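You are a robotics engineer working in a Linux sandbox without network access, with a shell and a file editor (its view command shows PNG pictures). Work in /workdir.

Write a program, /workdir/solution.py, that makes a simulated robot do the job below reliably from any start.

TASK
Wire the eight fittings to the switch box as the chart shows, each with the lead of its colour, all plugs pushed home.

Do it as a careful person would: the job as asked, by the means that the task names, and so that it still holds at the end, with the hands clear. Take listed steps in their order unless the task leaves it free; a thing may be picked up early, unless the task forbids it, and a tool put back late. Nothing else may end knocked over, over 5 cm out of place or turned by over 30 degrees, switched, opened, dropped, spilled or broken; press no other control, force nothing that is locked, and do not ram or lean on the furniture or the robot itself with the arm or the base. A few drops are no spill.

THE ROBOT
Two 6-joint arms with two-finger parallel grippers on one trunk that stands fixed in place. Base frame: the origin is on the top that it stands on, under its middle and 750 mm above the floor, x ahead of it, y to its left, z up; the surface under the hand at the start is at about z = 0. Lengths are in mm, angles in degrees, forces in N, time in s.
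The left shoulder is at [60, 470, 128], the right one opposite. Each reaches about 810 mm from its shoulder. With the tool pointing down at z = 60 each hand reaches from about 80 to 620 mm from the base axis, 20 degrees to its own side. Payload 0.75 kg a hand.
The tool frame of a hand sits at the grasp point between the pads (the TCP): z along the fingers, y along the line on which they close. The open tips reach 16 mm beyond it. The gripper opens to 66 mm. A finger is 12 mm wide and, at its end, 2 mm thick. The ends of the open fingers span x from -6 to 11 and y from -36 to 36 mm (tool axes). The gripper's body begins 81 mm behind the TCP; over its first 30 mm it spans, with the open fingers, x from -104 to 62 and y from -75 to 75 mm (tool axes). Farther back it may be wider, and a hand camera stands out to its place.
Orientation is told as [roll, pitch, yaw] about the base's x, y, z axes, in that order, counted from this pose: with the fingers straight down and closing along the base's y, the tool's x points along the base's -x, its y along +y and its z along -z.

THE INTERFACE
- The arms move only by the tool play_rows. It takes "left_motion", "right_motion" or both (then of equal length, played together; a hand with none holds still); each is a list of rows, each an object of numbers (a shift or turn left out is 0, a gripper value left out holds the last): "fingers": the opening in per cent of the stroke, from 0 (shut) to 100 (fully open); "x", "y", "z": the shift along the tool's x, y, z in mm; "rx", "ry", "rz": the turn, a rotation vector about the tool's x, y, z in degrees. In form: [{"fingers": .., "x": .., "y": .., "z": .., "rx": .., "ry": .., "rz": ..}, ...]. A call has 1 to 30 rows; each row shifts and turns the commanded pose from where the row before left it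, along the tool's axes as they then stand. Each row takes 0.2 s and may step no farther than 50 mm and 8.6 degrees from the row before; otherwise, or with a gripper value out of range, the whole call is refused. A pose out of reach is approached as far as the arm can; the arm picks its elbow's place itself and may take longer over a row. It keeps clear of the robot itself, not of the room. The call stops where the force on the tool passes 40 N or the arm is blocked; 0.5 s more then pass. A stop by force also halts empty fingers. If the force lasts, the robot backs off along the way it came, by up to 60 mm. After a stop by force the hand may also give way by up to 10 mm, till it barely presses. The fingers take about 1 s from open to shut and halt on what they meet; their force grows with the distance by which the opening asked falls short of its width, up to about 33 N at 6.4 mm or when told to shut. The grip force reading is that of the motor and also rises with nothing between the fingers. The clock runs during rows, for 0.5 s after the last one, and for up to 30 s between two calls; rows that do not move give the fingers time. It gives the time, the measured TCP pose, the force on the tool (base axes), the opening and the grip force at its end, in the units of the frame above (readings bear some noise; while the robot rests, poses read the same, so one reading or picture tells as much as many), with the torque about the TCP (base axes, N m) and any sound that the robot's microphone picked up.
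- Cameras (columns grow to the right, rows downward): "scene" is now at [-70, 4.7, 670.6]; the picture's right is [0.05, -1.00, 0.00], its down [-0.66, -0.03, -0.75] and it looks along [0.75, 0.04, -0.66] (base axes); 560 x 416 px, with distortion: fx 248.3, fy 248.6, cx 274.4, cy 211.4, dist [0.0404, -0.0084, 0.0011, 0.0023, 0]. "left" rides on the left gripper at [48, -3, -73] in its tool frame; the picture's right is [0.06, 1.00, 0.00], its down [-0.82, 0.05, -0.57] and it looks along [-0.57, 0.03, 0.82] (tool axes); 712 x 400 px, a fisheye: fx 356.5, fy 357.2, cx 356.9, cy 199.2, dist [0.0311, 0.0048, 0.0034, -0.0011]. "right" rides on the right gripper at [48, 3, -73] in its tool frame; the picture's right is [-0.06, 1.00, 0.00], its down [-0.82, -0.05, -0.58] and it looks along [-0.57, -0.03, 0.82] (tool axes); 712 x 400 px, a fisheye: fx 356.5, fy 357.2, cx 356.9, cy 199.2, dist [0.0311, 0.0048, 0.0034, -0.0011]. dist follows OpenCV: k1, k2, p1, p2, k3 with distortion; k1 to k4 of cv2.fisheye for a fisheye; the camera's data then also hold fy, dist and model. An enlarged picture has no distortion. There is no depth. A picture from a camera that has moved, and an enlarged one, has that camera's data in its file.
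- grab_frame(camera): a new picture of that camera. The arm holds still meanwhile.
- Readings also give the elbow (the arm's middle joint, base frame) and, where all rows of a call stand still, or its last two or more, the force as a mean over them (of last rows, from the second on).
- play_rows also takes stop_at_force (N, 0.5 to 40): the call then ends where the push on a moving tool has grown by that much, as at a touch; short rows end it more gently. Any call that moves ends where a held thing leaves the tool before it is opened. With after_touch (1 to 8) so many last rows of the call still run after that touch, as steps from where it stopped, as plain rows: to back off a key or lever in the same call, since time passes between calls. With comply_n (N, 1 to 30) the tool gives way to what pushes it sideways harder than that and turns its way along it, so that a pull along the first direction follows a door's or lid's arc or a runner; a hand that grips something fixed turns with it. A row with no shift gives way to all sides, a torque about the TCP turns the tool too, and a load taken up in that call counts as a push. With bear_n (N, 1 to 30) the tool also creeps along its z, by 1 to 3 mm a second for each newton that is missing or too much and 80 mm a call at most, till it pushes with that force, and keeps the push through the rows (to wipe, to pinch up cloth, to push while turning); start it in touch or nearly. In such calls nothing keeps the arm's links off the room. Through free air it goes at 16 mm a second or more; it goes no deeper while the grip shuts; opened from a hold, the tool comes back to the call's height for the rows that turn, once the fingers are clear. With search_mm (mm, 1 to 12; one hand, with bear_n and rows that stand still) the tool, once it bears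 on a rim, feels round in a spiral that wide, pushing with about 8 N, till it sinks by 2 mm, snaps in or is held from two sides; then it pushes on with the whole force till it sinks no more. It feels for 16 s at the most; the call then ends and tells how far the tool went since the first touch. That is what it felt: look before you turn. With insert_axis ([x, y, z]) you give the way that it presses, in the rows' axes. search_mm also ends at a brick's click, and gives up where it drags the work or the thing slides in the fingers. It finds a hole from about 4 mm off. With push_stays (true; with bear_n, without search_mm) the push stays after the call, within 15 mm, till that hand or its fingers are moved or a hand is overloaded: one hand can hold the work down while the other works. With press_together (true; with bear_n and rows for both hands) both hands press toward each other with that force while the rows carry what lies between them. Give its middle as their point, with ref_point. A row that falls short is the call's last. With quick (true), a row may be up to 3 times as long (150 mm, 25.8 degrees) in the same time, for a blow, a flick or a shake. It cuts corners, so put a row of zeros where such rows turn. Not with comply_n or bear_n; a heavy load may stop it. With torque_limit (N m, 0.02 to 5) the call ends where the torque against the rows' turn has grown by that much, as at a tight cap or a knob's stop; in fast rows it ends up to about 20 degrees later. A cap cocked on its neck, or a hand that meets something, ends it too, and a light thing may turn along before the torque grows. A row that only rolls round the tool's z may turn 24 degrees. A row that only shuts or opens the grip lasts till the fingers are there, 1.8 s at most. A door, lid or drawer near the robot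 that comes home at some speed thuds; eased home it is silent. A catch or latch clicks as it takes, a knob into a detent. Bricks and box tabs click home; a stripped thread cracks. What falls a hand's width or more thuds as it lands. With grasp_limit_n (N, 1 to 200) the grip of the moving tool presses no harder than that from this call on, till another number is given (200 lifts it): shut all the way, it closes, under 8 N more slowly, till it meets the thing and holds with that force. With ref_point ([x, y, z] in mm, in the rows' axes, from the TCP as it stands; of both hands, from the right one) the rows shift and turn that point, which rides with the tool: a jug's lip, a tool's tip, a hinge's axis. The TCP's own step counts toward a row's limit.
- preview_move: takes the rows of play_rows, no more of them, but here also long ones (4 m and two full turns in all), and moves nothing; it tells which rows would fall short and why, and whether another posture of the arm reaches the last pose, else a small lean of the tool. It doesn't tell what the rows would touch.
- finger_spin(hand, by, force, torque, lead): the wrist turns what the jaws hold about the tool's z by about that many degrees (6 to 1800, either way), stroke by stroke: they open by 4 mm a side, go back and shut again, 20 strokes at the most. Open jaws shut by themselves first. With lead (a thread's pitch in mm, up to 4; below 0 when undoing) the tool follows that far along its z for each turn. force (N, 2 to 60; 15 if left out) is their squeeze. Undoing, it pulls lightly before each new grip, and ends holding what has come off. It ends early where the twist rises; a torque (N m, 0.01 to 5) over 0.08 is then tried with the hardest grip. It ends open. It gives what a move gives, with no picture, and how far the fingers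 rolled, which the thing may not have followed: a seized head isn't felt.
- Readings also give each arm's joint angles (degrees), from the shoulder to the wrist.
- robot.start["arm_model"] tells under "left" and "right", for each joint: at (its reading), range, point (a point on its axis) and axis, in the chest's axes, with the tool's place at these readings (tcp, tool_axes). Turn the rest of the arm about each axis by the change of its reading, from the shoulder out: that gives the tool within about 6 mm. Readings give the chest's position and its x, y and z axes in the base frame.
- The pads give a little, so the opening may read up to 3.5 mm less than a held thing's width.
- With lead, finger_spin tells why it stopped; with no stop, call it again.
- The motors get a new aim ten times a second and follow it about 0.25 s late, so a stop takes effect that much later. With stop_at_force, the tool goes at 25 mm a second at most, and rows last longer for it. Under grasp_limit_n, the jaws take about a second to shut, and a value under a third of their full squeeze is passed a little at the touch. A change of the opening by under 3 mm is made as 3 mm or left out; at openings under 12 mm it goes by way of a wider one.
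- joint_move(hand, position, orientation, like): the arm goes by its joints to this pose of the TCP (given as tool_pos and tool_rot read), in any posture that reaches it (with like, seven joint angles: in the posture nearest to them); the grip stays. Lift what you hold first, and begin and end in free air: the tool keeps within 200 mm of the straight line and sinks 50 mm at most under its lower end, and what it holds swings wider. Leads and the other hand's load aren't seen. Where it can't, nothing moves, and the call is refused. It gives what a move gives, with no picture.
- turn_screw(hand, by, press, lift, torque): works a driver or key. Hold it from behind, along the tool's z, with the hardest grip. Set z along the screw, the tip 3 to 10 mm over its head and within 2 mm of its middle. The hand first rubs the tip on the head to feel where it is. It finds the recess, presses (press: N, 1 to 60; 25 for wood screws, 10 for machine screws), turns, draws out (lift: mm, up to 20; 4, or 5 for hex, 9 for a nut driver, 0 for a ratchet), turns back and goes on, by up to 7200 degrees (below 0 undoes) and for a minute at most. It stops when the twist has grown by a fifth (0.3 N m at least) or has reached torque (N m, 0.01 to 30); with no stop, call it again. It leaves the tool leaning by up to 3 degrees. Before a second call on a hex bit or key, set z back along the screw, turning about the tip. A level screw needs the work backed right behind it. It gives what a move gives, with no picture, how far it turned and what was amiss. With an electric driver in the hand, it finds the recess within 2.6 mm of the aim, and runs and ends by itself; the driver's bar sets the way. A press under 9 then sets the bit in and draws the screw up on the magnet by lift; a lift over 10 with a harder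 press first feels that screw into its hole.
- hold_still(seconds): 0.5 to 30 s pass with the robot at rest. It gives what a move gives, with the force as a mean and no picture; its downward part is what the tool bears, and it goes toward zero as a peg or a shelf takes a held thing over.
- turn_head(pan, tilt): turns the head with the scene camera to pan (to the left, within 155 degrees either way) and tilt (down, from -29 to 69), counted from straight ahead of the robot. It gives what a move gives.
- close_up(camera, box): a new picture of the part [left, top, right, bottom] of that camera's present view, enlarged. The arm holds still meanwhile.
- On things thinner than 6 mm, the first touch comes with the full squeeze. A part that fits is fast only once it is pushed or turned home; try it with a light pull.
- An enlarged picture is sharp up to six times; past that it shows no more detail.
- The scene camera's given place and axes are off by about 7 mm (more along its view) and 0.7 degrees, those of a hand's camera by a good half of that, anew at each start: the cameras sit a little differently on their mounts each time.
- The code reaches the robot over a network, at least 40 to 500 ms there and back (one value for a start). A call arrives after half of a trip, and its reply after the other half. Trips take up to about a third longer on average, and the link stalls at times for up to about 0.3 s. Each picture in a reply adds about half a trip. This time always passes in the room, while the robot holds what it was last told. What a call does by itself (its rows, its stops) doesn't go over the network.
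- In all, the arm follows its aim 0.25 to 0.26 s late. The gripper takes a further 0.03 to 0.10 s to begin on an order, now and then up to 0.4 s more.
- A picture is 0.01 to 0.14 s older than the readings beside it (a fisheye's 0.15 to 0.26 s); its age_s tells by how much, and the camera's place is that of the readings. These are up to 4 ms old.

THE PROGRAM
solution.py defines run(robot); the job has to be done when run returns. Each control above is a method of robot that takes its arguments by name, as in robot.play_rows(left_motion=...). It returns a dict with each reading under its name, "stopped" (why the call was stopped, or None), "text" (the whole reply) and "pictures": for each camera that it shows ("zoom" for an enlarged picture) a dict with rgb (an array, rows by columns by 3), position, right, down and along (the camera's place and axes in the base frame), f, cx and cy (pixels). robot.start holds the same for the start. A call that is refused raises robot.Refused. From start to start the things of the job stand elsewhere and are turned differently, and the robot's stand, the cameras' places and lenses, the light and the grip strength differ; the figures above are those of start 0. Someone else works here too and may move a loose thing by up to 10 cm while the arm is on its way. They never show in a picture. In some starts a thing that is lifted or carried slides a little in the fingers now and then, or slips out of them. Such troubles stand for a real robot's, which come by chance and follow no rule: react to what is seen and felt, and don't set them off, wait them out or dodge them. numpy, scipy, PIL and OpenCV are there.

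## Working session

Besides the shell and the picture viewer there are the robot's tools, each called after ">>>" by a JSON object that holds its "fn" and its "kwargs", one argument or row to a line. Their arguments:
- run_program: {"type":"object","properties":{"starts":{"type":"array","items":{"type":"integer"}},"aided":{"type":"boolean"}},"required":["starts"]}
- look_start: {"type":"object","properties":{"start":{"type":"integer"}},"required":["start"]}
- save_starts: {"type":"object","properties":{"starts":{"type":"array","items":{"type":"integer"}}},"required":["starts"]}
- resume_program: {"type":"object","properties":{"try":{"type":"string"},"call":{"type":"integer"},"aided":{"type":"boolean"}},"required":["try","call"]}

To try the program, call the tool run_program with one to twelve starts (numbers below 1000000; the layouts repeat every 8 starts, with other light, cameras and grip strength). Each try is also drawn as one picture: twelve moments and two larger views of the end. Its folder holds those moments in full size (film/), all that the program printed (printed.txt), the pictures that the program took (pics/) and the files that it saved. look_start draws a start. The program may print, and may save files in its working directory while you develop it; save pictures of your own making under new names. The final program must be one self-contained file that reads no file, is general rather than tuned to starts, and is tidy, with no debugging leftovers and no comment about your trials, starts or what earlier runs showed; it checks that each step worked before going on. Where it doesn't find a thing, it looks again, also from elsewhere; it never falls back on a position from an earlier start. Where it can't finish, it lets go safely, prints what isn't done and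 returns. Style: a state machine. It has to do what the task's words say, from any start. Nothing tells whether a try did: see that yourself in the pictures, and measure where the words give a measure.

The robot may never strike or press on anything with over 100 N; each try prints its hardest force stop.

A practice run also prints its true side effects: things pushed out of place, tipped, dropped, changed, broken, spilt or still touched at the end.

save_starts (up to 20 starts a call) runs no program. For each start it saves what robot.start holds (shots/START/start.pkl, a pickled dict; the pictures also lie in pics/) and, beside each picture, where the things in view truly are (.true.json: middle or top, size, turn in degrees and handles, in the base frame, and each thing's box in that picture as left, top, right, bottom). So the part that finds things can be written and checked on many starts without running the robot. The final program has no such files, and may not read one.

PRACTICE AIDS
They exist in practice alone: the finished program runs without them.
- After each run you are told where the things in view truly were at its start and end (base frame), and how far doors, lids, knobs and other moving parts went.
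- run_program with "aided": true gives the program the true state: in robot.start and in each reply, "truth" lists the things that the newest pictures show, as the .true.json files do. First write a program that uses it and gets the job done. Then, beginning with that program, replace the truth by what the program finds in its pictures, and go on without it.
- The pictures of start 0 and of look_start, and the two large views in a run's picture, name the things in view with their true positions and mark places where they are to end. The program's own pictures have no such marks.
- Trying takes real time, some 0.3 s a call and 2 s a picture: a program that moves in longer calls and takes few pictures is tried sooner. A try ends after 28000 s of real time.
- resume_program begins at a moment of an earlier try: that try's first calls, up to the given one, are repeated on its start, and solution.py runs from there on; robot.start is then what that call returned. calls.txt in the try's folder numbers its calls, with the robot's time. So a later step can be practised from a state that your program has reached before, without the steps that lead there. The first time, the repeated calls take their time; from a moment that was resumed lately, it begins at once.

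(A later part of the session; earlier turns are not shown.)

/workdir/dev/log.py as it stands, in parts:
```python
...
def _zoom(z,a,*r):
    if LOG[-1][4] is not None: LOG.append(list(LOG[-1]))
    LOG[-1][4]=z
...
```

>>> {"fn": "run_program", "kwargs": {
  "starts": [400,401,402,403,404,405,406,407,408,409,410,411],
  "aided": false
}}

```text
start 400: the program ran to its end; ended at 1470 s after 825 calls; force stops 0; side effects: none; picture: runs/030_start400/film.png
truly, at the start (base frame, mm): grey lead middle [551.0, -233.0, 21.0]; grey plug middle [567.0, -143.0, 31.0], turned -89.0 degrees; grey plug middle [532.0, -144.0, 31.0], turned -89.0 degrees; orange lead middle [412.0, -235.0, 21.0]; orange plug middle [427.0, -146.0, 31.0], turned -89.0 degrees; orange plug middle [392.0, -146.0, 31.0], turned -89.0 degrees; purple lead middle [621.0, -232.0, 21.0]; purple plug middle [637.0, -142.0, 31.0], turned -89.0 degrees; purple plug middle [602.0, -143.0, 31.0], turned -89.0 degrees; brown lead middle [481.0, -234.0, 21.0]; brown plug middle [497.0, -144.0, 31.0], turned -89.0 degrees; brown plug middle [462.0, -145.0, 31.0], turned -89.0 degrees; white lead middle [470.0, 428.0, 21.0]; white plug middle [489.0, 339.0, 31.0], turned 91.0 degrees; white plug middle [454.0, 338.0, 31.0], turned 91.0 degrees; red lead middle [610.0, 430.0, 21.0]
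truly, at the end (base frame, mm): grey lead middle [489.0, -25.0, 42.0]; grey plug middle [399.0, -11.0, 43.0], turned -93.0 degrees; grey plug middle [601.0, 66.0, 43.0], turned -89.0 degrees; orange lead middle [518.0, -37.0, 43.0]; orange plug middle [466.0, -9.0, 43.0], turned -116.0 degrees; orange plug middle [539.0, 66.0, 43.0], turned -112.0 degrees; purple lead middle [457.0, -41.0, 49.0]; purple plug middle [422.0, 63.0, 43.0], turned -88.0 degrees; purple plug middle [539.0, -9.0, 44.0], turned -94.0 degrees; brown lead middle [508.0, -46.0, 40.0]; brown plug middle [605.0, -6.0, 44.0], turned -133.0 degrees; brown plug middle [482.0, 64.0, 43.0], turned -84.0 degrees; white lead middle [460.0, 243.0, 40.0]; white plug middle [537.0, 130.0, 43.0], turned 116.0 degrees; white plug middle [394.0, 202.0, 43.0], turned 110.0 degrees; red lead middle [531.0, 246.0, 47.0]

start 401: the program ran to its end; ended at 1007 s after 700 calls; force stops 0; side effects: none; picture: runs/030_start401/film.png
truly, at the start (base frame, mm): grey lead middle [495.0, -306.0, 21.0]; grey plug middle [512.0, -217.0, 31.0], turned -90.0 degrees; grey plug middle [478.0, -217.0, 31.0], turned -90.0 degrees; orange lead middle [355.0, -306.0, 21.0]; orange plug middle [372.0, -217.0, 31.0], turned -90.0 degrees; orange plug middle [338.0, -217.0, 31.0], turned -90.0 degrees; purple lead middle [565.0, -306.0, 21.0]; purple plug middle [582.0, -217.0, 31.0], turned -90.0 degrees; purple plug middle [548.0, -217.0, 31.0], turned -90.0 degrees; brown lead middle [425.0, -306.0, 21.0]; brown plug middle [442.0, -217.0, 31.0], turned -90.0 degrees; brown plug middle [408.0, -217.0, 31.0], turned -90.0 degrees; white lead middle [425.0, 356.0, 21.0]; white plug middle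 [443.0, 267.0, 31.0], turned 90.0 degrees; white plug middle [407.0, 267.0, 31.0], turned 90.0 degrees; red lead middle [565.0, 356.0, 21.0]
truly, at the end (base frame, mm): grey lead middle [454.0, -117.0, 44.0]; grey plug middle [549.0, -8.0, 44.0], turned -99.0 degrees; grey plug middle [346.0, -81.0, 43.0], turned -94.0 degrees; orange lead middle [465.0, -109.0, 43.0]; orange plug middle [414.0, -81.0, 43.0], turned -118.0 degrees; orange plug middle [487.0, -7.0, 44.0], turned -114.0 degrees; purple lead middle [416.0, -112.0, 50.0]; purple plug middle [370.0, -8.0, 43.0], turned -88.0 degrees; purple plug middle [489.0, -81.0, 43.0], turned -70.0 degrees; brown lead middle [460.0, -121.0, 40.0]; brown plug middle [554.0, -81.0, 44.0], turned -120.0 degrees; brown plug middle [431.0, -7.0, 43.0], turned -81.0 degrees; white lead middle [411.0, 171.0, 41.0]; white plug middle [487.0, 57.0, 44.0], turned 117.0 degrees; white plug middle [345.0, 131.0, 43.0], turned 109.0 degrees; red lead middle [484.0, 173.0, 47.0]

start 402: the program ran to its end; ended at 1098 s after 740 calls; force stops 0; side effects: none; picture: runs/030_start402/film.png
truly, at the start (base frame, mm): grey lead middle [516.0, -280.0, 21.0]; grey plug middle [529.0, -190.0, 31.0], turned -87.0 degrees; grey plug middle [494.0, -192.0, 31.0], turned -87.0 degrees; orange lead middle [376.0, -286.0, 21.0]; orange plug middle [389.0, -196.0, 31.0], turned -87.0 degrees; orange plug middle [354.0, -198.0, 31.0], turned -87.0 degrees; purple lead middle [586.0, -277.0, 21.0]; purple plug middle [599.0, -187.0, 31.0], turned -87.0 degrees; purple plug middle [564.0, -188.0, 31.0], turned -87.0 degrees; brown lead middle [446.0, -283.0, 21.0]; brown plug middle [459.0, -193.0,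 31.0], turned -87.0 degrees; brown plug middle [424.0, -195.0, 31.0], turned -87.0 degrees; white lead middle [415.0, 378.0, 21.0]; white plug middle [437.0, 289.0, 31.0], turned 93.0 degrees; white plug middle [402.0, 288.0, 31.0], turned 93.0 degrees; red lead middle [555.0, 385.0, 21.0]
truly, at the end (base frame, mm): grey lead middle [466.0, -92.0, 47.0]; grey plug middle [556.0, 21.0, 44.0], turned -94.0 degrees; grey plug middle [357.0, -62.0, 44.0], turned -92.0 degrees; orange lead middle [398.0, -59.0, 50.0]; orange plug middle [424.0, -59.0, 43.0], turned -116.0 degrees; orange plug middle [493.0, 19.0, 43.0], turned -121.0 degrees; purple lead middle [434.0, -93.0, 48.0]; purple plug middle [377.0, 12.0, 43.0], turned -85.0 degrees; purple plug middle [500.0, -56.0, 43.0], turned -69.0 degrees; brown lead middle [466.0, -93.0, 40.0]; brown plug middle [563.0, -51.0, 44.0], turned -129.0 degrees; brown plug middle [438.0, 15.0, 43.0], turned -79.0 degrees; white lead middle [411.0, 193.0, 40.0]; white plug middle [491.0, 82.0, 44.0], turned 115.0 degrees; white plug middle [345.0, 150.0, 43.0], turned 112.0 degrees; red lead middle [486.0, 198.0, 45.0]
carry: the right hand was stopped on its way
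carry: the right hand was stopped on its way

start 403: the program ran to its end; ended at 1997 s after 1377 calls; force stops 0; side effects: none; picture: runs/030_start403/film.png
truly, at the start (base frame, mm): grey lead middle [503.0, -299.0, 21.0]; grey plug middle [519.0, -209.0, 31.0], turned -89.0 degrees; grey plug middle [484.0, -210.0, 31.0], turned -89.0 degrees; orange lead middle [363.0, -301.0, 21.0]; orange plug middle [379.0, -212.0, 31.0], turned -89.0 degrees; orange plug middle [344.0, -212.0, 31.0], turned -89.0 degrees; purple lead middle [573.0, -298.0, 21.0]; purple plug middle [589.0, -208.0, 31.0], turned -89.0 degrees; purple plug middle [554.0, -209.0, 31.0], turned -89.0 degrees; brown lead middle [433.0, -300.0, 21.0]; brown plug middle [449.0, -211.0, 31.0], turned -89.0 degrees; brown plug middle [414.0, -211.0, 31.0], turned -89.0 degrees; white lead middle [421.0, 362.0, 21.0]; white plug middle [440.0, 272.0, 31.0], turned 91.0 degrees; white plug middle [405.0, 272.0, 31.0], turned 91.0 degrees; red lead middle [561.0, 364.0, 21.0]
truly, at the end (base frame, mm): grey lead middle [460.0, -111.0, 44.0]; grey plug middle [551.0, 1.0, 43.0], turned -102.0 degrees; grey plug middle [351.0, -77.0, 44.0], turned -89.0 degrees; orange lead middle [458.0, -103.0, 42.0]; orange plug middle [417.0, -75.0, 44.0], turned -119.0 degrees; orange plug middle [490.0, 0.0, 44.0], turned -112.0 degrees; purple lead middle [420.0, -107.0, 50.0]; purple plug middle [373.0, -3.0, 43.0], turned -86.0 degrees; purple plug middle [493.0, -74.0, 43.0], turned -71.0 degrees; brown lead middle [466.0, -70.0, 41.0]; brown plug middle [557.0, -72.0, 43.0], turned -122.0 degrees; brown plug middle [431.0, -1.0, 44.0], turned -101.0 degrees; white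 lead middle [411.0, 177.0, 41.0]; white plug middle [489.0, 64.0, 43.0], turned 117.0 degrees; white plug middle [345.0, 135.0, 43.0], turned 111.0 degrees; red lead middle [484.0, 180.0, 47.0]

start 404: the program ran to its end; ended at 973 s after 645 calls; force stops 0; side effects: none; picture: runs/030_start404/film.png
truly, at the start (base frame, mm): grey lead middle [495.0, -306.0, 21.0]; grey plug middle [512.0, -217.0, 31.0], turned -90.0 degrees; grey plug middle [478.0, -217.0, 31.0], turned -90.0 degrees; orange lead middle [355.0, -306.0, 21.0]; orange plug middle [372.0, -217.0, 31.0], turned -90.0 degrees; orange plug middle [338.0, -217.0, 31.0], turned -90.0 degrees; purple lead middle [565.0, -306.0, 21.0]; purple plug middle [582.0, -217.0, 31.0], turned -90.0 degrees; purple plug middle [548.0, -217.0, 31.0], turned -90.0 degrees; brown lead middle [425.0, -306.0, 21.0]; brown plug middle [442.0, -217.0, 31.0], turned -90.0 degrees; brown plug middle [408.0, -217.0, 31.0], turned -90.0 degrees; white lead middle [425.0, 356.0, 21.0]; white plug middle [443.0, 267.0, 31.0], turned 90.0 degrees; white plug middle [407.0, 267.0, 31.0], turned 90.0 degrees; red lead middle [565.0, 356.0, 21.0]
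truly, at the end (base frame, mm): grey lead middle [456.0, -117.0, 44.0]; grey plug middle [550.0, -7.0, 43.0], turned -94.0 degrees; grey plug middle [347.0, -81.0, 43.0], turned -94.0 degrees; orange lead middle [470.0, -109.0, 43.0]; orange plug middle [415.0, -81.0, 43.0], turned -105.0 degrees; orange plug middle [487.0, -7.0, 43.0], turned -113.0 degrees; purple lead middle [416.0, -111.0, 47.0]; purple plug middle [370.0, -7.0, 44.0], turned -89.0 degrees; purple plug middle [489.0, -81.0, 43.0], turned -71.0 degrees; brown lead middle [460.0, -121.0, 40.0]; brown plug middle [554.0, -81.0, 43.0], turned -120.0 degrees; brown plug middle [431.0, -7.0, 43.0], turned -81.0 degrees; white lead middle [411.0, 171.0, 41.0]; white plug middle [487.0, 57.0, 43.0], turned 113.0 degrees; white plug middle [345.0, 131.0, 44.0], turned 111.0 degrees; red lead middle [484.0, 173.0, 47.0]

start 405: the program ran to its end; ended at 947 s after 644 calls; force stops 0; side effects: none; picture: runs/030_start405/film.png
truly, at the start (base frame, mm): grey lead middle [495.0, -306.0, 21.0]; grey plug middle [512.0, -217.0, 31.0], turned -90.0 degrees; grey plug middle [478.0, -217.0, 31.0], turned -90.0 degrees; orange lead middle [355.0, -306.0, 21.0]; orange plug middle [372.0, -217.0, 31.0], turned -90.0 degrees; orange plug middle [338.0, -217.0, 31.0], turned -90.0 degrees; purple lead middle [565.0, -306.0, 21.0]; purple plug middle [582.0, -217.0, 31.0], turned -90.0 degrees; purple plug middle [548.0, -217.0, 31.0], turned -90.0 degrees; brown lead middle [425.0, -306.0, 21.0]; brown plug middle [442.0, -217.0, 31.0], turned -90.0 degrees; brown plug middle [408.0, -217.0, 31.0], turned -90.0 degrees; white lead middle [425.0, 356.0, 21.0]; white plug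 middle [443.0, 267.0, 31.0], turned 90.0 degrees; white plug middle [407.0, 267.0, 31.0], turned 90.0 degrees; red lead middle [565.0, 356.0, 21.0]
truly, at the end (base frame, mm): grey lead middle [456.0, -117.0, 44.0]; grey plug middle [549.0, -7.0, 43.0], turned -96.0 degrees; grey plug middle [347.0, -81.0, 43.0], turned -93.0 degrees; orange lead middle [465.0, -108.0, 43.0]; orange plug middle [414.0, -80.0, 44.0], turned -119.0 degrees; orange plug middle [488.0, -7.0, 43.0], turned -113.0 degrees; purple lead middle [417.0, -112.0, 50.0]; purple plug middle [370.0, -7.0, 43.0], turned -88.0 degrees; purple plug middle [489.0, -81.0, 43.0], turned -70.0 degrees; brown lead middle [460.0, -121.0, 40.0]; brown plug middle [554.0, -81.0, 43.0], turned -119.0 degrees; brown plug middle [431.0, -7.0, 43.0], turned -81.0 degrees; white lead middle [412.0, 171.0, 40.0]; white plug middle [488.0, 57.0, 44.0], turned 113.0 degrees; white plug middle [345.0, 131.0, 43.0], turned 109.0 degrees; red lead middle [484.0, 173.0, 47.0]

start 406: the program ran to its end; ended at 878 s after 643 calls; force stops 0; side effects: none; picture: runs/030_start406/film.png
truly, at the start (base frame, mm): grey lead middle [507.0, -321.0, 21.0]; grey plug middle [523.0, -231.0, 31.0], turned -89.0 degrees; grey plug middle [488.0, -232.0, 31.0], turned -89.0 degrees; orange lead middle [367.0, -323.0, 21.0]; orange plug middle [383.0, -233.0, 31.0], turned -89.0 degrees; orange plug middle [348.0, -234.0, 31.0], turned -89.0 degrees; purple lead middle [577.0, -319.0, 21.0]; purple plug middle [593.0, -230.0, 31.0], turned -89.0 degrees; purple plug middle [558.0, -230.0, 31.0], turned -89.0 degrees; brown lead middle [437.0, -321.0, 21.0]; brown plug middle [453.0, -232.0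, 31.0], turned -89.0 degrees; brown plug middle [418.0, -233.0, 31.0], turned -89.0 degrees; white lead middle [425.0, 340.0, 21.0]; white plug middle [444.0, 251.0, 31.0], turned 91.0 degrees; white plug middle [409.0, 250.0, 31.0], turned 91.0 degrees; red lead middle [566.0, 343.0, 21.0]
truly, at the end (base frame, mm): grey lead middle [464.0, -132.0, 44.0]; grey plug middle [556.0, -21.0, 43.0], turned -99.0 degrees; grey plug middle [355.0, -98.0, 44.0], turned -93.0 degrees; orange lead middle [473.0, -124.0, 43.0]; orange plug middle [422.0, -97.0, 44.0], turned -118.0 degrees; orange plug middle [494.0, -22.0, 43.0], turned -112.0 degrees; purple lead middle [425.0, -128.0, 50.0]; purple plug middle [377.0, -24.0, 43.0], turned -87.0 degrees; purple plug middle [497.0, -96.0, 44.0], turned -70.0 degrees; brown lead middle [468.0, -136.0, 40.0]; brown plug middle [562.0, -94.0, 43.0], turned -118.0 degrees; brown plug middle [438.0, -23.0, 44.0], turned -80.0 degrees; white lead middle [415.0, 155.0, 41.0]; white plug middle [493.0, 42.0, 43.0], turned 113.0 degrees; white plug middle [349.0, 114.0, 44.0], turned 111.0 degrees; red lead middle [487.0, 158.0, 47.0]

start 407: the program ran to its end; ended at 942 s after 678 calls; force stops 0; side effects: none; picture: runs/030_start407/film.png
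truly, at the start (base frame, mm): grey lead middle [508.0, -281.0, 21.0]; grey plug middle [523.0, -191.0, 31.0], turned -89.0 degrees; grey plug middle [488.0, -192.0, 31.0], turned -89.0 degrees; orange lead middle [368.0, -283.0, 21.0]; orange plug middle [383.0, -194.0, 31.0], turned -89.0 degrees; orange plug middle [348.0, -195.0, 31.0], turned -89.0 degrees; purple lead middle [578.0, -280.0, 21.0]; purple plug middle [593.0, -190.0, 31.0], turned -89.0 degrees; purple plug middle [558.0, -191.0, 31.0], turned -89.0 degrees; brown lead middle [438.0, -282.0, 21.0]; brown plug middle [453.0, -193.0, 31.0], turned -89.0 degrees; brown plug middle [418.0, -193.0, 31.0], turned -89.0 degrees; white lead middle [425.0, 380.0, 21.0]; white plug middle [445.0, 290.0, 31.0], turned 91.0 degrees; white plug middle [410.0, 290.0, 31.0], turned 91.0 degrees; red lead middle [566.0, 382.0, 21.0]
truly, at the end (base frame, mm): grey lead middle [464.0, -93.0, 44.0]; grey plug middle [556.0, 18.0, 43.0], turned -95.0 degrees; grey plug middle [355.0, -59.0, 43.0], turned -93.0 degrees; orange lead middle [474.0, -85.0, 43.0]; orange plug middle [422.0, -57.0, 43.0], turned -116.0 degrees; orange plug middle [495.0, 18.0, 44.0], turned -112.0 degrees; purple lead middle [425.0, -88.0, 49.0]; purple plug middle [377.0, 15.0, 43.0], turned -87.0 degrees; purple plug middle [498.0, -56.0, 43.0], turned -70.0 degrees; brown lead middle [470.0, -97.0, 40.0]; brown plug middle [563.0, -55.0, 43.0], turned -116.0 degrees; brown plug middle [438.0, 16.0, 44.0], turned -80.0 degrees; white lead middle [415.0, 194.0, 40.0]; white plug middle [493.0, 81.0, 44.0], turned 116.0 degrees; white plug middle [349.0, 153.0, 43.0], turned 110.0 degrees; red lead middle [490.0, 198.0, 44.0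]

start 408: the program ran to its end; ended at 1371 s after 893 calls; force stops 0; side effects: none; picture: runs/030_start408/film.png
truly, at the start (base frame, mm): grey lead middle [551.0, -233.0, 21.0]; grey plug middle [567.0, -143.0, 31.0], turned -89.0 degrees; grey plug middle [532.0, -144.0, 31.0], turned -89.0 degrees; orange lead middle [412.0, -235.0, 21.0]; orange plug middle [427.0, -146.0, 31.0], turned -89.0 degrees; orange plug middle [392.0, -146.0, 31.0], turned -89.0 degrees; purple lead middle [621.0, -232.0, 21.0]; purple plug middle [637.0, -142.0, 31.0], turned -89.0 degrees; purple plug middle [602.0, -143.0, 31.0], turned -89.0 degrees; brown lead middle [481.0, -234.0, 21.0]; brown plug middle [497.0, -144.0, 31.0], turned -89.0 degrees; brown plug middle [462.0, -145.0, 31.0], turned -89.0 degrees; white lead middle [470.0, 428.0, 21.0]; white plug middle [489.0, 339.0, 31.0], turned 91.0 degrees; white plug middle [454.0, 338.0, 31.0], turned 91.0 degrees; red lead middle [610.0, 430.0, 21.0]
truly, at the end (base frame, mm): grey lead middle [489.0, -25.0, 45.0]; grey plug middle [399.0, -11.0, 44.0], turned -94.0 degrees; grey plug middle [601.0, 66.0, 43.0], turned -86.0 degrees; orange lead middle [517.0, -38.0, 43.0]; orange plug middle [466.0, -9.0, 43.0], turned -117.0 degrees; orange plug middle [539.0, 65.0, 44.0], turned -106.0 degrees; purple lead middle [456.0, -42.0, 47.0]; purple plug middle [421.0, 63.0, 43.0], turned -88.0 degrees; purple plug middle [539.0, -9.0, 43.0], turned -96.0 degrees; brown lead middle [514.0, -49.0, 40.0]; brown plug middle [606.0, -7.0, 44.0], turned -119.0 degrees; brown plug middle [482.0, 64.0, 44.0], turned -81.0 degrees; white lead middle [459.0, 243.0, 40.0]; white plug middle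 [537.0, 129.0, 44.0], turned 117.0 degrees; white plug middle [394.0, 201.0, 43.0], turned 110.0 degrees; red lead middle [518.0, 220.0, 50.0]
carry: the left hand was stopped on its way
grasp: the red plug for RADIO cannot be taken as it lies
grasp: the left arm cannot reach that far

start 409: the program ran to its end; ended at 1276 s after 804 calls; force stops 0; side effects: none; picture: runs/030_start409/film.png
truly, at the start (base frame, mm): grey lead middle [495.0, -306.0, 21.0]; grey plug middle [512.0, -217.0, 31.0], turned -90.0 degrees; grey plug middle [478.0, -217.0, 31.0], turned -90.0 degrees; orange lead middle [355.0, -306.0, 21.0]; orange plug middle [372.0, -217.0, 31.0], turned -90.0 degrees; orange plug middle [338.0, -217.0, 31.0], turned -90.0 degrees; purple lead middle [565.0, -306.0, 21.0]; purple plug middle [582.0, -217.0, 31.0], turned -90.0 degrees; purple plug middle [548.0, -217.0, 31.0], turned -90.0 degrees; brown lead middle [425.0, -306.0, 21.0]; brown plug middle [442.0, -217.0, 31.0], turned -90.0 degrees; brown plug middle [408.0, -217.0, 31.0], turned -90.0 degrees; white lead middle [425.0, 356.0, 21.0]; white plug middle [443.0, 267.0, 31.0], turned 90.0 degrees; white plug middle [407.0, 267.0, 31.0], turned 90.0 degrees; red lead middle [565.0, 356.0, 21.0]
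truly, at the end (base frame, mm): grey lead middle [457.0, -117.0, 45.0]; grey plug middle [550.0, -7.0, 43.0], turned -96.0 degrees; grey plug middle [347.0, -81.0, 44.0], turned -93.0 degrees; orange lead middle [461.0, -110.0, 43.0]; orange plug middle [414.0, -81.0, 43.0], turned -118.0 degrees; orange plug middle [488.0, -7.0, 43.0], turned -113.0 degrees; purple lead middle [416.0, -111.0, 50.0]; purple plug middle [370.0, -7.0, 44.0], turned -89.0 degrees; purple plug middle [489.0, -81.0, 44.0], turned -71.0 degrees; brown lead middle [460.0, -110.0, 44.0]; brown plug middle [554.0, -81.0, 44.0], turned -120.0 degrees; brown plug middle [431.0, -7.0, 44.0], turned -82.0 degrees; white lead middle [412.0, 171.0, 41.0]; white plug middle [488.0, 57.0, 44.0], turned 112.0 degrees; white plug middle [345.0, 131.0, 43.0], turned 110.0 degrees; red lead middle [485.0, 173.0, 48.0]
carry: the brown plug for 3 is not seen in the hand

start 410: the program ran to its end; ended at 1217 s after 691 calls; force stops 0; side effects: none; picture: runs/030_start410/film.png
truly, at the start (base frame, mm): grey lead middle [516.0, -280.0, 21.0]; grey plug middle [529.0, -190.0, 31.0], turned -87.0 degrees; grey plug middle [494.0, -192.0, 31.0], turned -87.0 degrees; orange lead middle [376.0, -286.0, 21.0]; orange plug middle [389.0, -196.0, 31.0], turned -87.0 degrees; orange plug middle [354.0, -198.0, 31.0], turned -87.0 degrees; purple lead middle [586.0, -277.0, 21.0]; purple plug middle [599.0, -187.0, 31.0], turned -87.0 degrees; purple plug middle [564.0, -188.0, 31.0], turned -87.0 degrees; brown lead middle [446.0, -283.0, 21.0]; brown plug middle [459.0, -193.0, 31.0], turned -87.0 degrees; brown plug middle [424.0, -195.0, 31.0], turned -87.0 degrees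; white lead middle [415.0, 378.0, 21.0]; white plug middle [437.0, 289.0, 31.0], turned 93.0 degrees; white plug middle [402.0, 288.0, 31.0], turned 93.0 degrees; red lead middle [555.0, 385.0, 21.0]
truly, at the end (base frame, mm): grey lead middle [471.0, -93.0, 45.0]; grey plug middle [556.0, 21.0, 43.0], turned -92.0 degrees; grey plug middle [358.0, -62.0, 44.0], turned -85.0 degrees; orange lead middle [476.0, -84.0, 44.0]; orange plug middle [424.0, -59.0, 44.0], turned -116.0 degrees; orange plug middle [494.0, 19.0, 44.0], turned -111.0 degrees; purple lead middle [421.0, -91.0, 48.0]; purple plug middle [377.0, 12.0, 43.0], turned -85.0 degrees; purple plug middle [498.0, -56.0, 44.0], turned -83.0 degrees; brown lead middle [464.0, -92.0, 40.0]; brown plug middle [562.0, -51.0, 43.0], turned -140.0 degrees; brown plug middle [438.0, 15.0, 43.0], turned -79.0 degrees; white lead middle [411.0, 193.0, 41.0]; white plug middle [491.0, 82.0, 43.0], turned 114.0 degrees; white plug middle [345.0, 150.0, 43.0], turned 113.0 degrees; red lead middle [484.0, 198.0, 46.0]

start 411: the program ran to its end; ended at 952 s after 680 calls; force stops 0; side effects: none; picture: runs/030_start411/film.png
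truly, at the start (base frame, mm): grey lead middle [503.0, -299.0, 21.0]; grey plug middle [519.0, -209.0, 31.0], turned -89.0 degrees; grey plug middle [484.0, -210.0, 31.0], turned -89.0 degrees; orange lead middle [363.0, -301.0, 21.0]; orange plug middle [379.0, -212.0, 31.0], turned -89.0 degrees; orange plug middle [344.0, -212.0, 31.0], turned -89.0 degrees; purple lead middle [573.0, -298.0, 21.0]; purple plug middle [589.0, -208.0, 31.0], turned -89.0 degrees; purple plug middle [554.0, -209.0, 31.0], turned -89.0 degrees; brown lead middle [433.0, -300.0, 21.0]; brown plug middle [449.0, -211.0, 31.0], turned -89.0 degrees; brown plug middle [414.0, -211.0, 31.0], turned -89.0 degrees; white lead middle [421.0, 362.0, 21.0]; white plug middle [440.0, 272.0, 31.0], turned 91.0 degrees; white plug middle [405.0, 272.0, 31.0], turned 91.0 degrees; red lead middle [561.0, 364.0, 21.0]
truly, at the end (base frame, mm): grey lead middle [460.0, -111.0, 44.0]; grey plug middle [552.0, 0.0, 44.0], turned -95.0 degrees; grey plug middle [351.0, -77.0, 43.0], turned -92.0 degrees; orange lead middle [469.0, -103.0, 43.0]; orange plug middle [418.0, -75.0, 43.0], turned -117.0 degrees; orange plug middle [490.0, 0.0, 43.0], turned -112.0 degrees; purple lead middle [415.0, -107.0, 48.0]; purple plug middle [373.0, -3.0, 43.0], turned -87.0 degrees; purple plug middle [492.0, -74.0, 44.0], turned -81.0 degrees; brown lead middle [464.0, -114.0, 40.0]; brown plug middle [558.0, -73.0, 43.0], turned -119.0 degrees; brown plug middle [434.0, -2.0, 43.0], turned -80.0 degrees; white lead middle [411.0, 176.0, 41.0]; white plug middle [489.0, 63.0, 44.0], turned 117.0 degrees; white plug middle [345.0, 135.0, 43.0], turned 110.0 degrees; red lead middle [484.0, 180.0, 46.0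]
```

```bash
cd /workdir; ls runs/030_start408 runs/030_start408/film; ls runs/030_start408/pics | wc -l; ls runs/030_start408/pics | tail -n 6; for k in 400 401 402 403 404 405 406 407 408 409 410 411; do echo "== $k"; cat runs/030_start$k/printed.txt; done; df -h . | tail -n 1
```

```text
runs/030_start408:
calls.txt
film
film.png
pics
printed.txt
solution.py

runs/030_start408/film:
00_0s.png
01_34s.png
02_91s.png
03_134s.png
04_213s.png
05_301s.png
06_478s.png
07_668s.png
08_833s.png
09_975s.png
10_1206s.png
11_1371s.png
750
949_zoom.json
949_zoom.png
951_left.json
951_left.png
952_zoom.json
952_zoom.png
== 400
== 401
== 402
carry: the right hand was stopped on its way
carry: the right hand was stopped on its way
== 403
== 404
== 405
== 406
== 407
== 408
carry: the left hand was stopped on its way
grasp: the red plug for RADIO cannot be taken as it lies
grasp: the left arm cannot reach that far
== 409
carry: the brown plug for 3 is not seen in the hand
== 410
== 411
/dev/vda        252G   22G   60G  27% /
```

View /workdir/runs/030_start408/film.png

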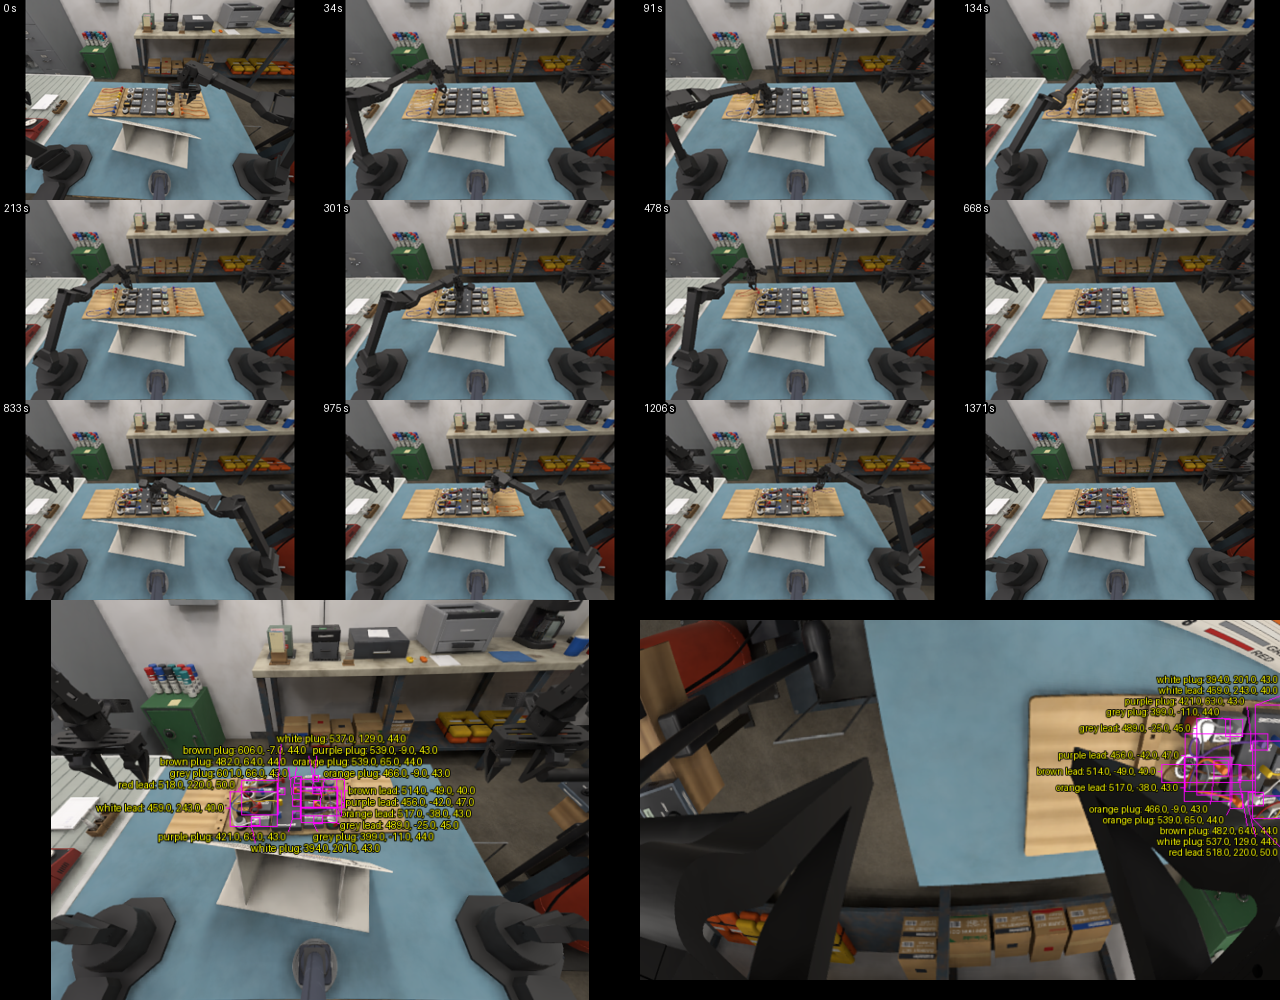

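```bash
cd /workdir; tail -n 60 runs/030_start408/calls.txt | cut -c1-160 | tail -n 14; cat > dev/endsheet.py <<'E'
import sys,glob,os,json,numpy as np,cv2
rows=[]
for run in sys.argv[1:]:
    Z=sorted(glob.glob(f'/workdir/runs/{run}/pics/*_zoom.png'),key=lambda p:int(os.path.basename(p).split('_')[0]))[-18:]
    row=[]
    for p in Z:
        im=cv2.imread(p); h,w=im.shape[:2]; m=min(h,w); c=int(m*.36)
        im=cv2.resize(im[h//2-c:h//2+c,w//2-c:w//2+c],(170,170),interpolation=cv2.INTER_AREA)
        cv2.putText(im,run[-3:]+':'+os.path.basename(p).split('_')[0],(2,12),0,.42,(0,255,0),1)
        row.append(im)
    rows+=[np.hstack(row[:9]),np.hstack(row[9:])]
cv2.imwrite('/workdir/tmp/m.png',np.vstack(rows))
E
python3 dev/endsheet.py 030_start400 030_start401 030_start402 030_start403; cp tmp/m.png tmp/m1.png; python3 dev/endsheet.py 030_start404 030_start405 030_start406 030_start407; cp tmp/m.png tmp/m2.png; python3 dev/endsheet.py 030_start408 030_start409 030_start410 030_start411; cp tmp/m.png tmp/m3.png
```

```text
880 1353.8 s close_up
881 1356.4 s play_rows
882 1356.5 s grab_frame
883 1356.8 s close_up
884 1359.7 s play_rows
885 1359.8 s grab_frame
886 1360.1 s close_up
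887 1362.7 s play_rows
888 1362.8 s grab_frame
889 1363.1 s close_up
890 1365.6 s play_rows
891 1365.7 s grab_frame
892 1366.0 s close_up
893 1371.2 s play_rows
```

View /workdir/tmp/m3.png

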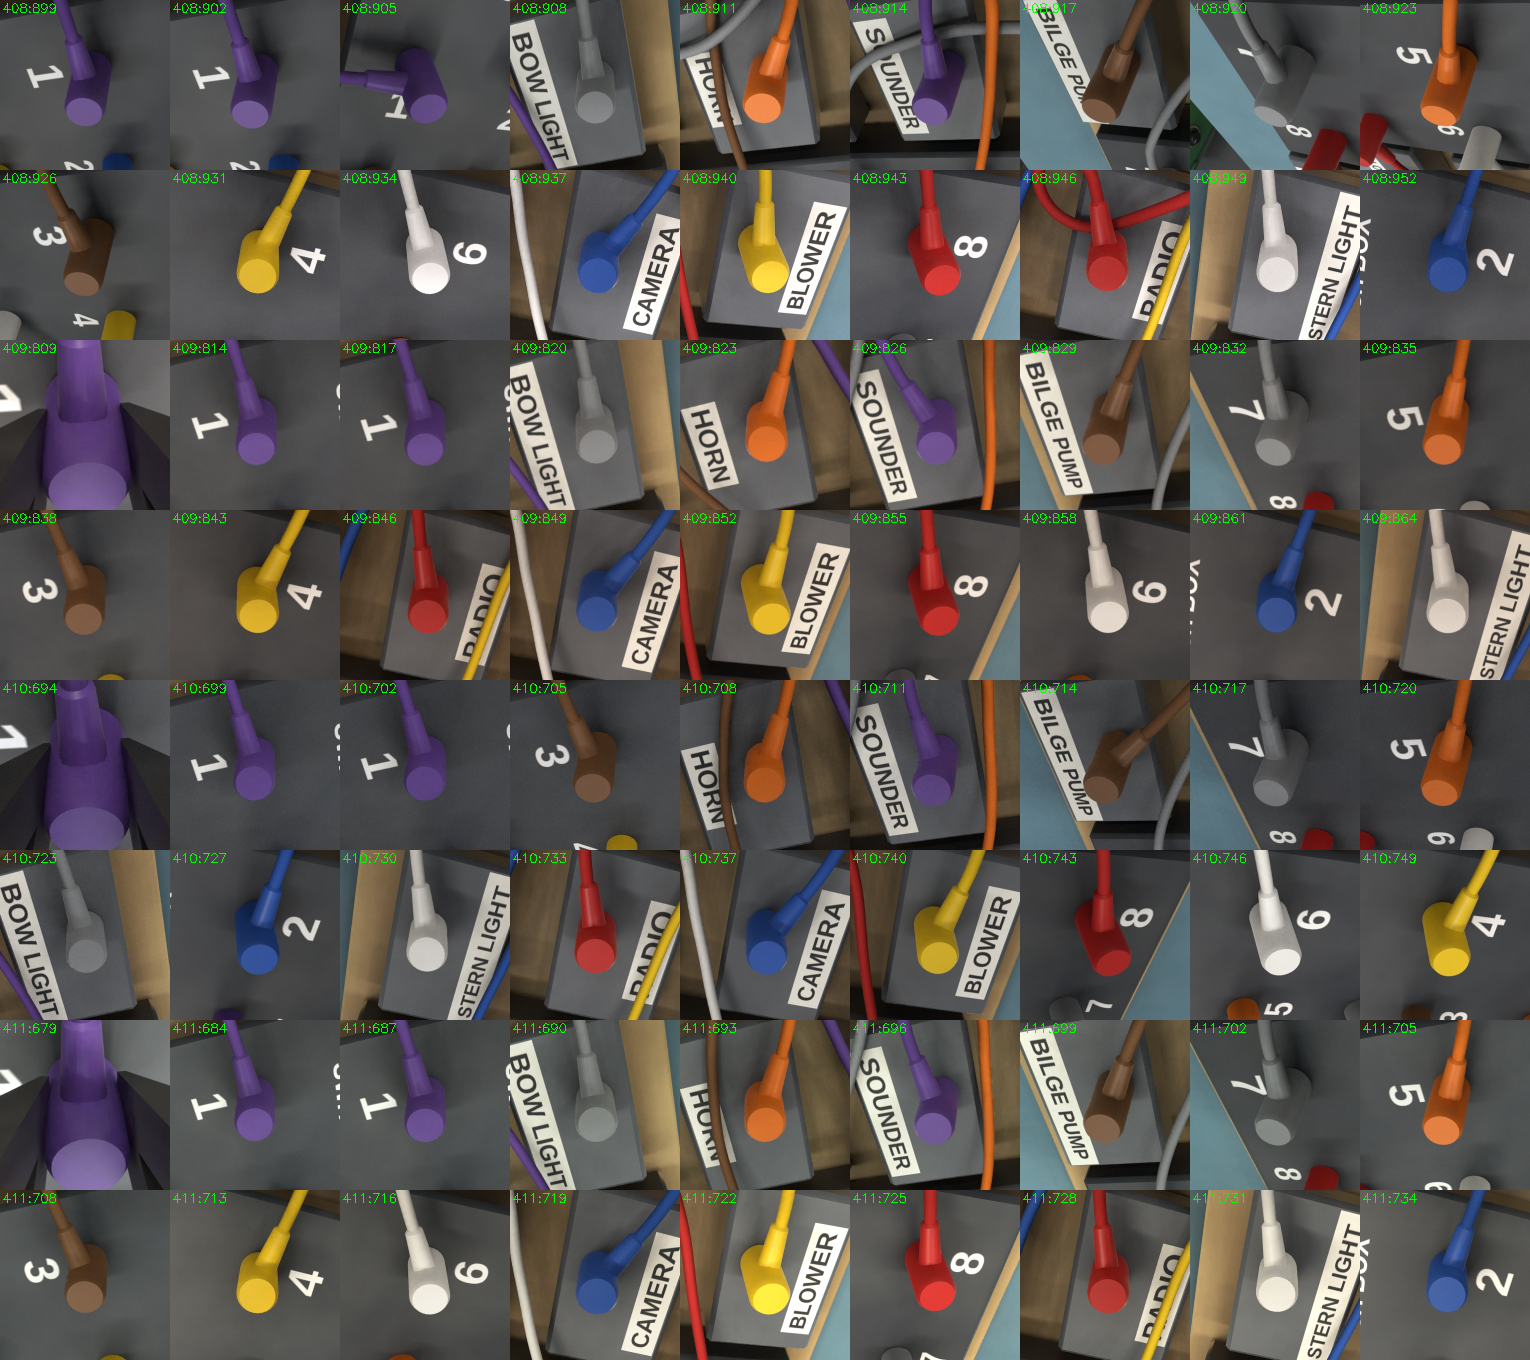

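View /workdir/tmp/m1.png

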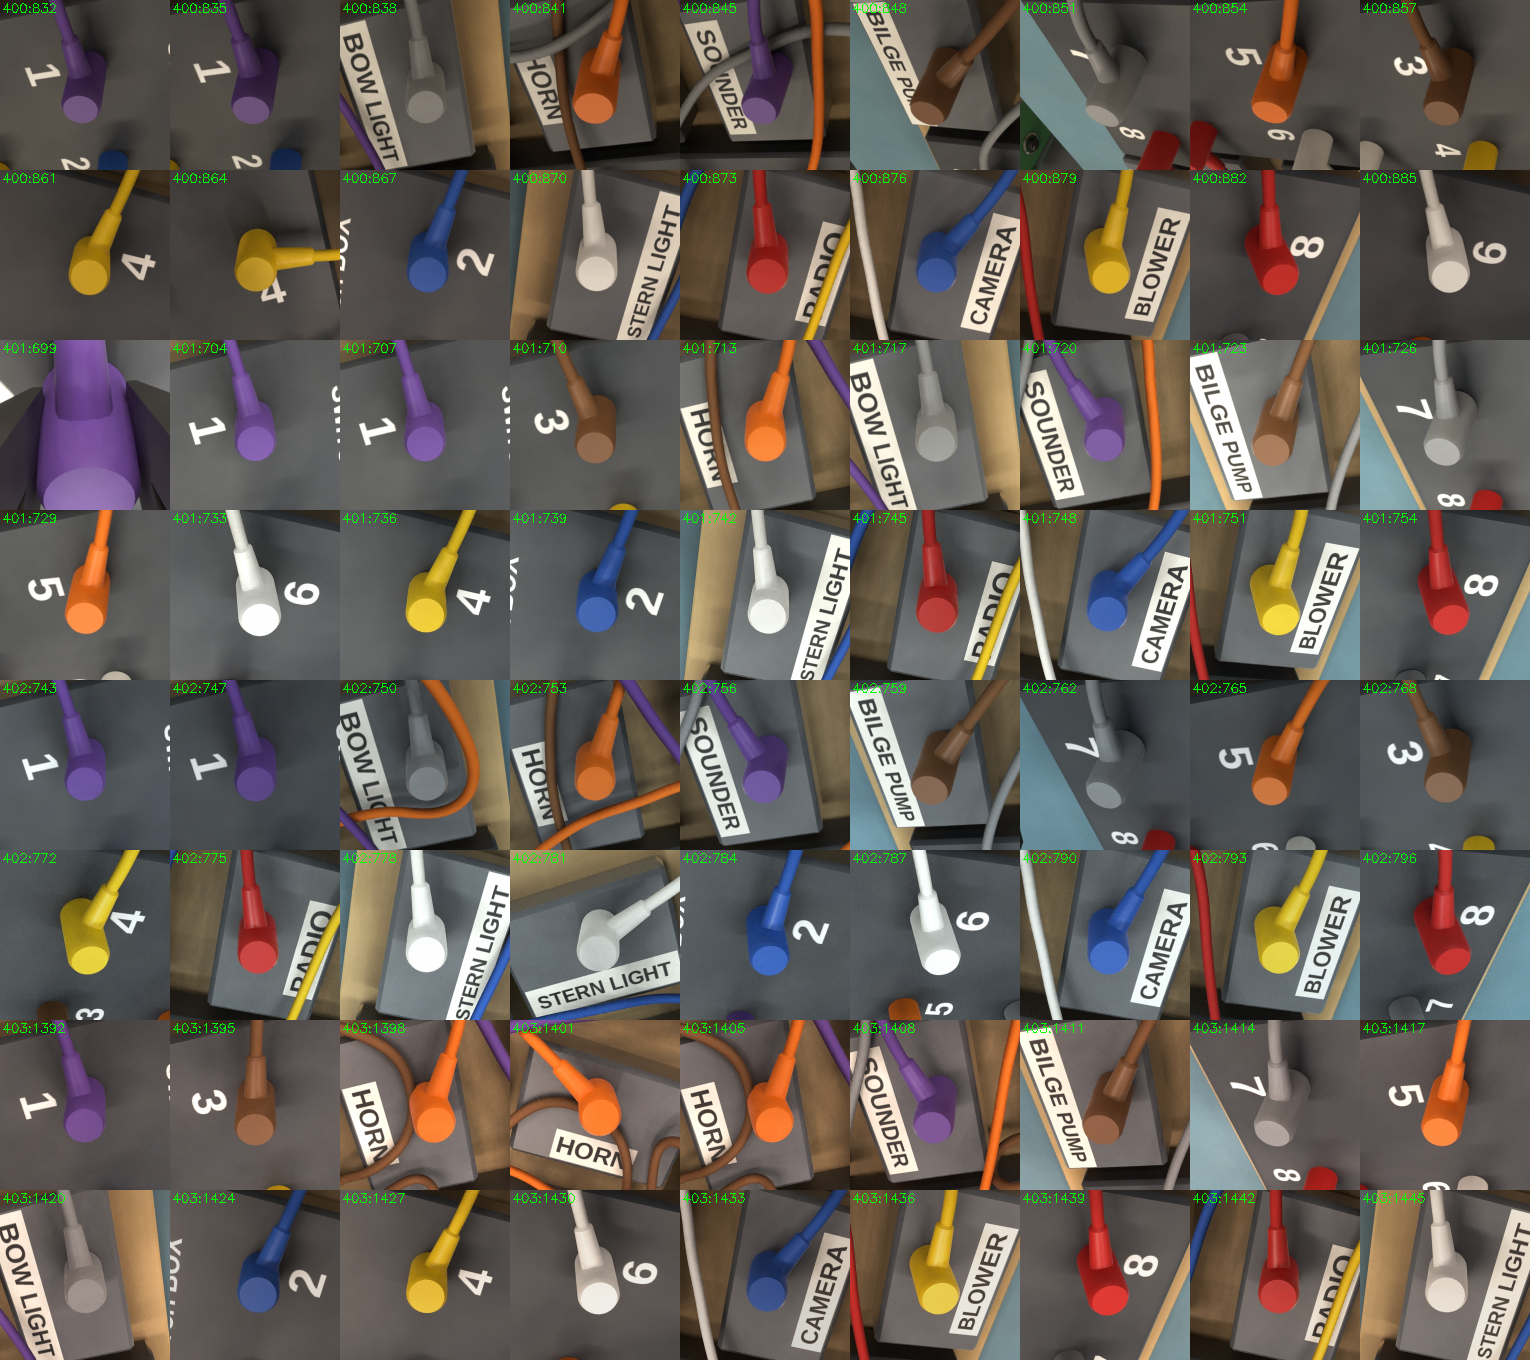

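View /workdir/tmp/m2.png

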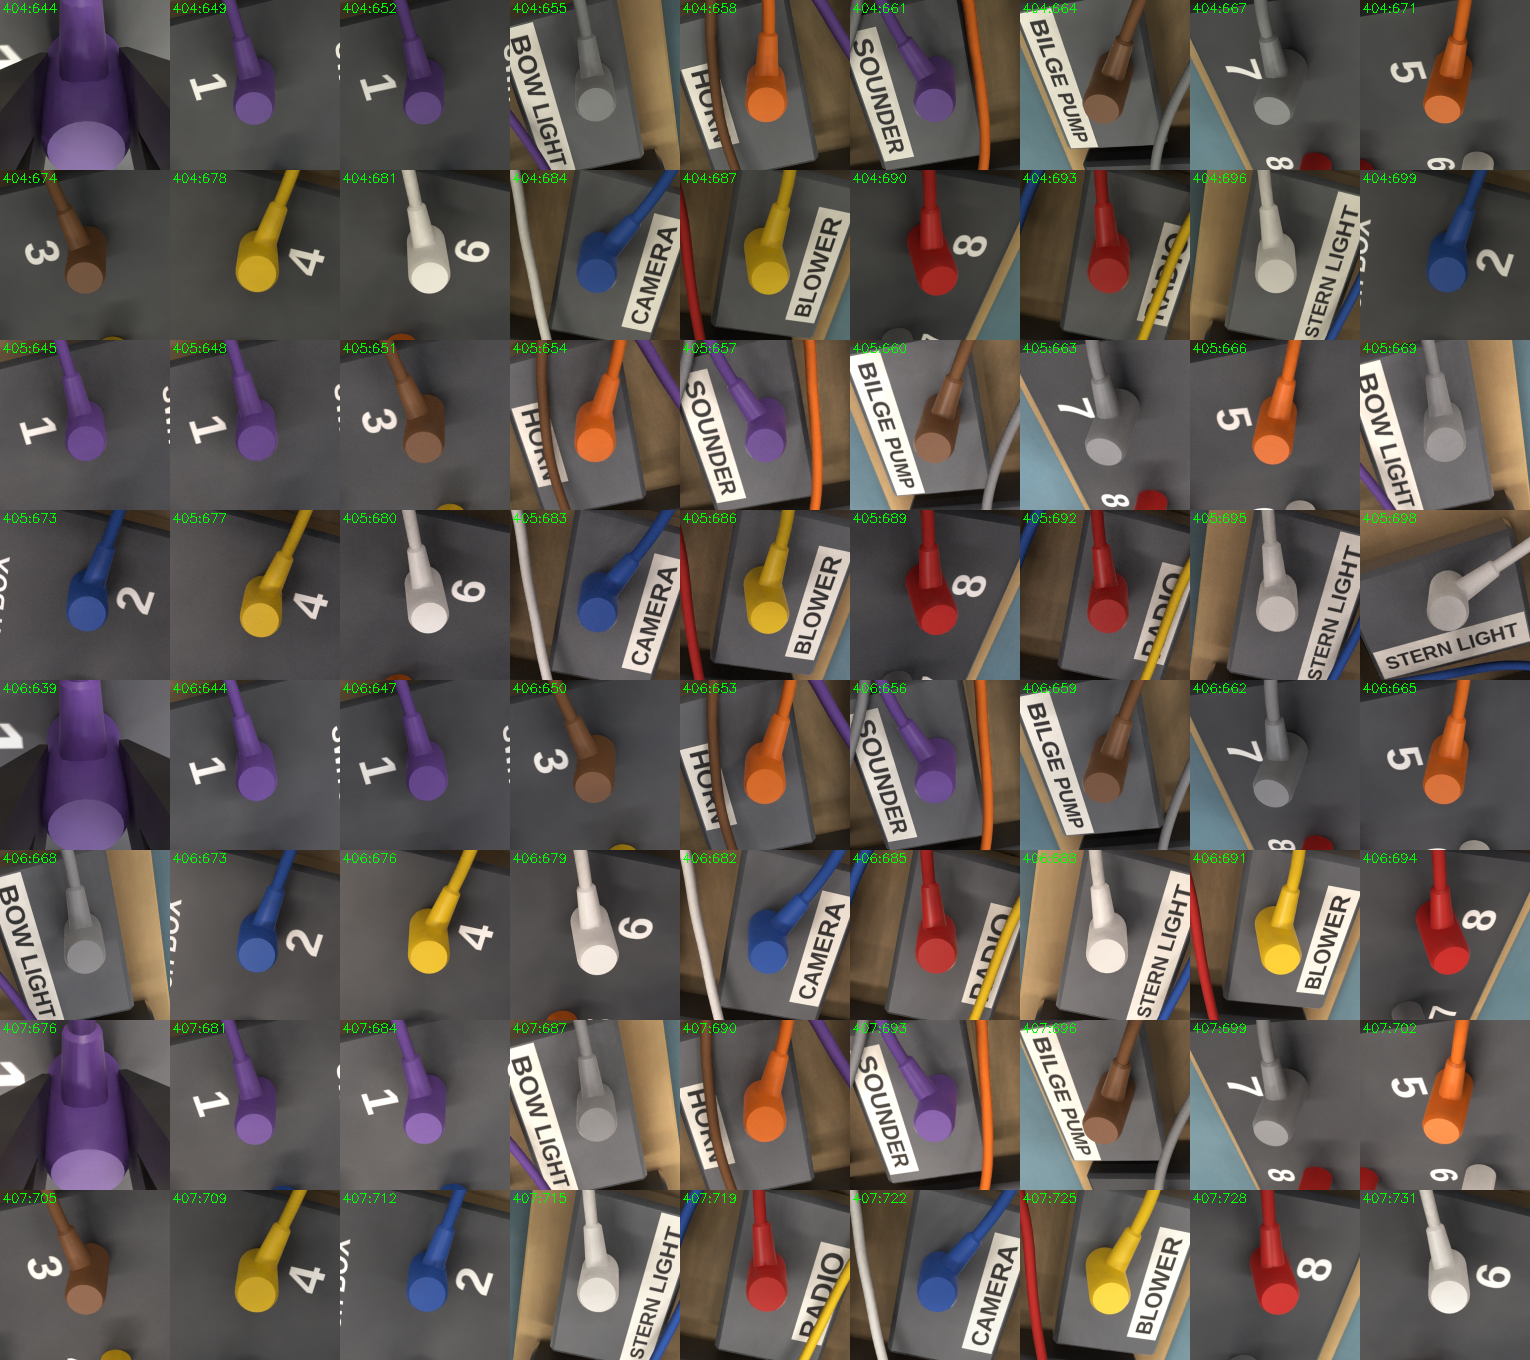

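```bash
cd /workdir; cat > dev/sheet2.py <<'E'
import sys,glob,os,numpy as np,cv2
run,kind,a,b,size,cols=sys.argv[1],sys.argv[2],int(sys.argv[3]),int(sys.argv[4]),int(sys.argv[5]),int(sys.argv[6])
step=int(sys.argv[7]) if len(sys.argv)>7 else 1
num=lambda p:int(os.path.basename(p).split('_')[0])
P=sorted((p for p in glob.glob(f'/workdir/runs/{run}/pics/*.png') if a<=num(p)<=b and (('zoom' in p)==(kind=='z')) and 'scene' not in p),key=num)[::step]
ims=[]
for p in P:
    im=cv2.imread(p); h,w=im.shape[:2]
    im=cv2.resize(im,(size,size if kind=='z' else size*400//712),interpolation=cv2.INTER_AREA)
    cv2.putText(im,str(num(p)),(2,12),0,.42,(0,255,0),1); ims.append(im)
while len(ims)%cols: ims.append(0*ims[0])
cv2.imwrite('/workdir/tmp/m.png',np.vstack([np.hstack(ims[i:i+cols]) for i in range(0,len(ims),cols)]))
print(len(P))
E
python3 - <<'E'
import glob,os,cv2,numpy as np
num=lambda p:int(os.path.basename(p).split('_')[0])
ims=[]
for k in range(400,412):
    P=sorted((p for p in glob.glob(f'/workdir/runs/030_start{k}/pics/*.png') if 'zoom' not in p and 'scene' not in p and num(p)>0),key=num)
    im=cv2.imread(P[10]); im=cv2.rotate(im,cv2.ROTATE_180)[20:380,130:580].copy(); cv2.putText(im,f'{k}:{num(P[10])}',(2,14),0,.5,(0,255,0),1); ims.append(im)
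cv2.imwrite('/workdir/tmp/c.png',np.vstack([np.hstack(ims[i:i+4]) for i in (0,4,8)]))
E
python3 dev/sheet2.py 030_start403 z 0 1380 88 18 1
```

```text
250
```

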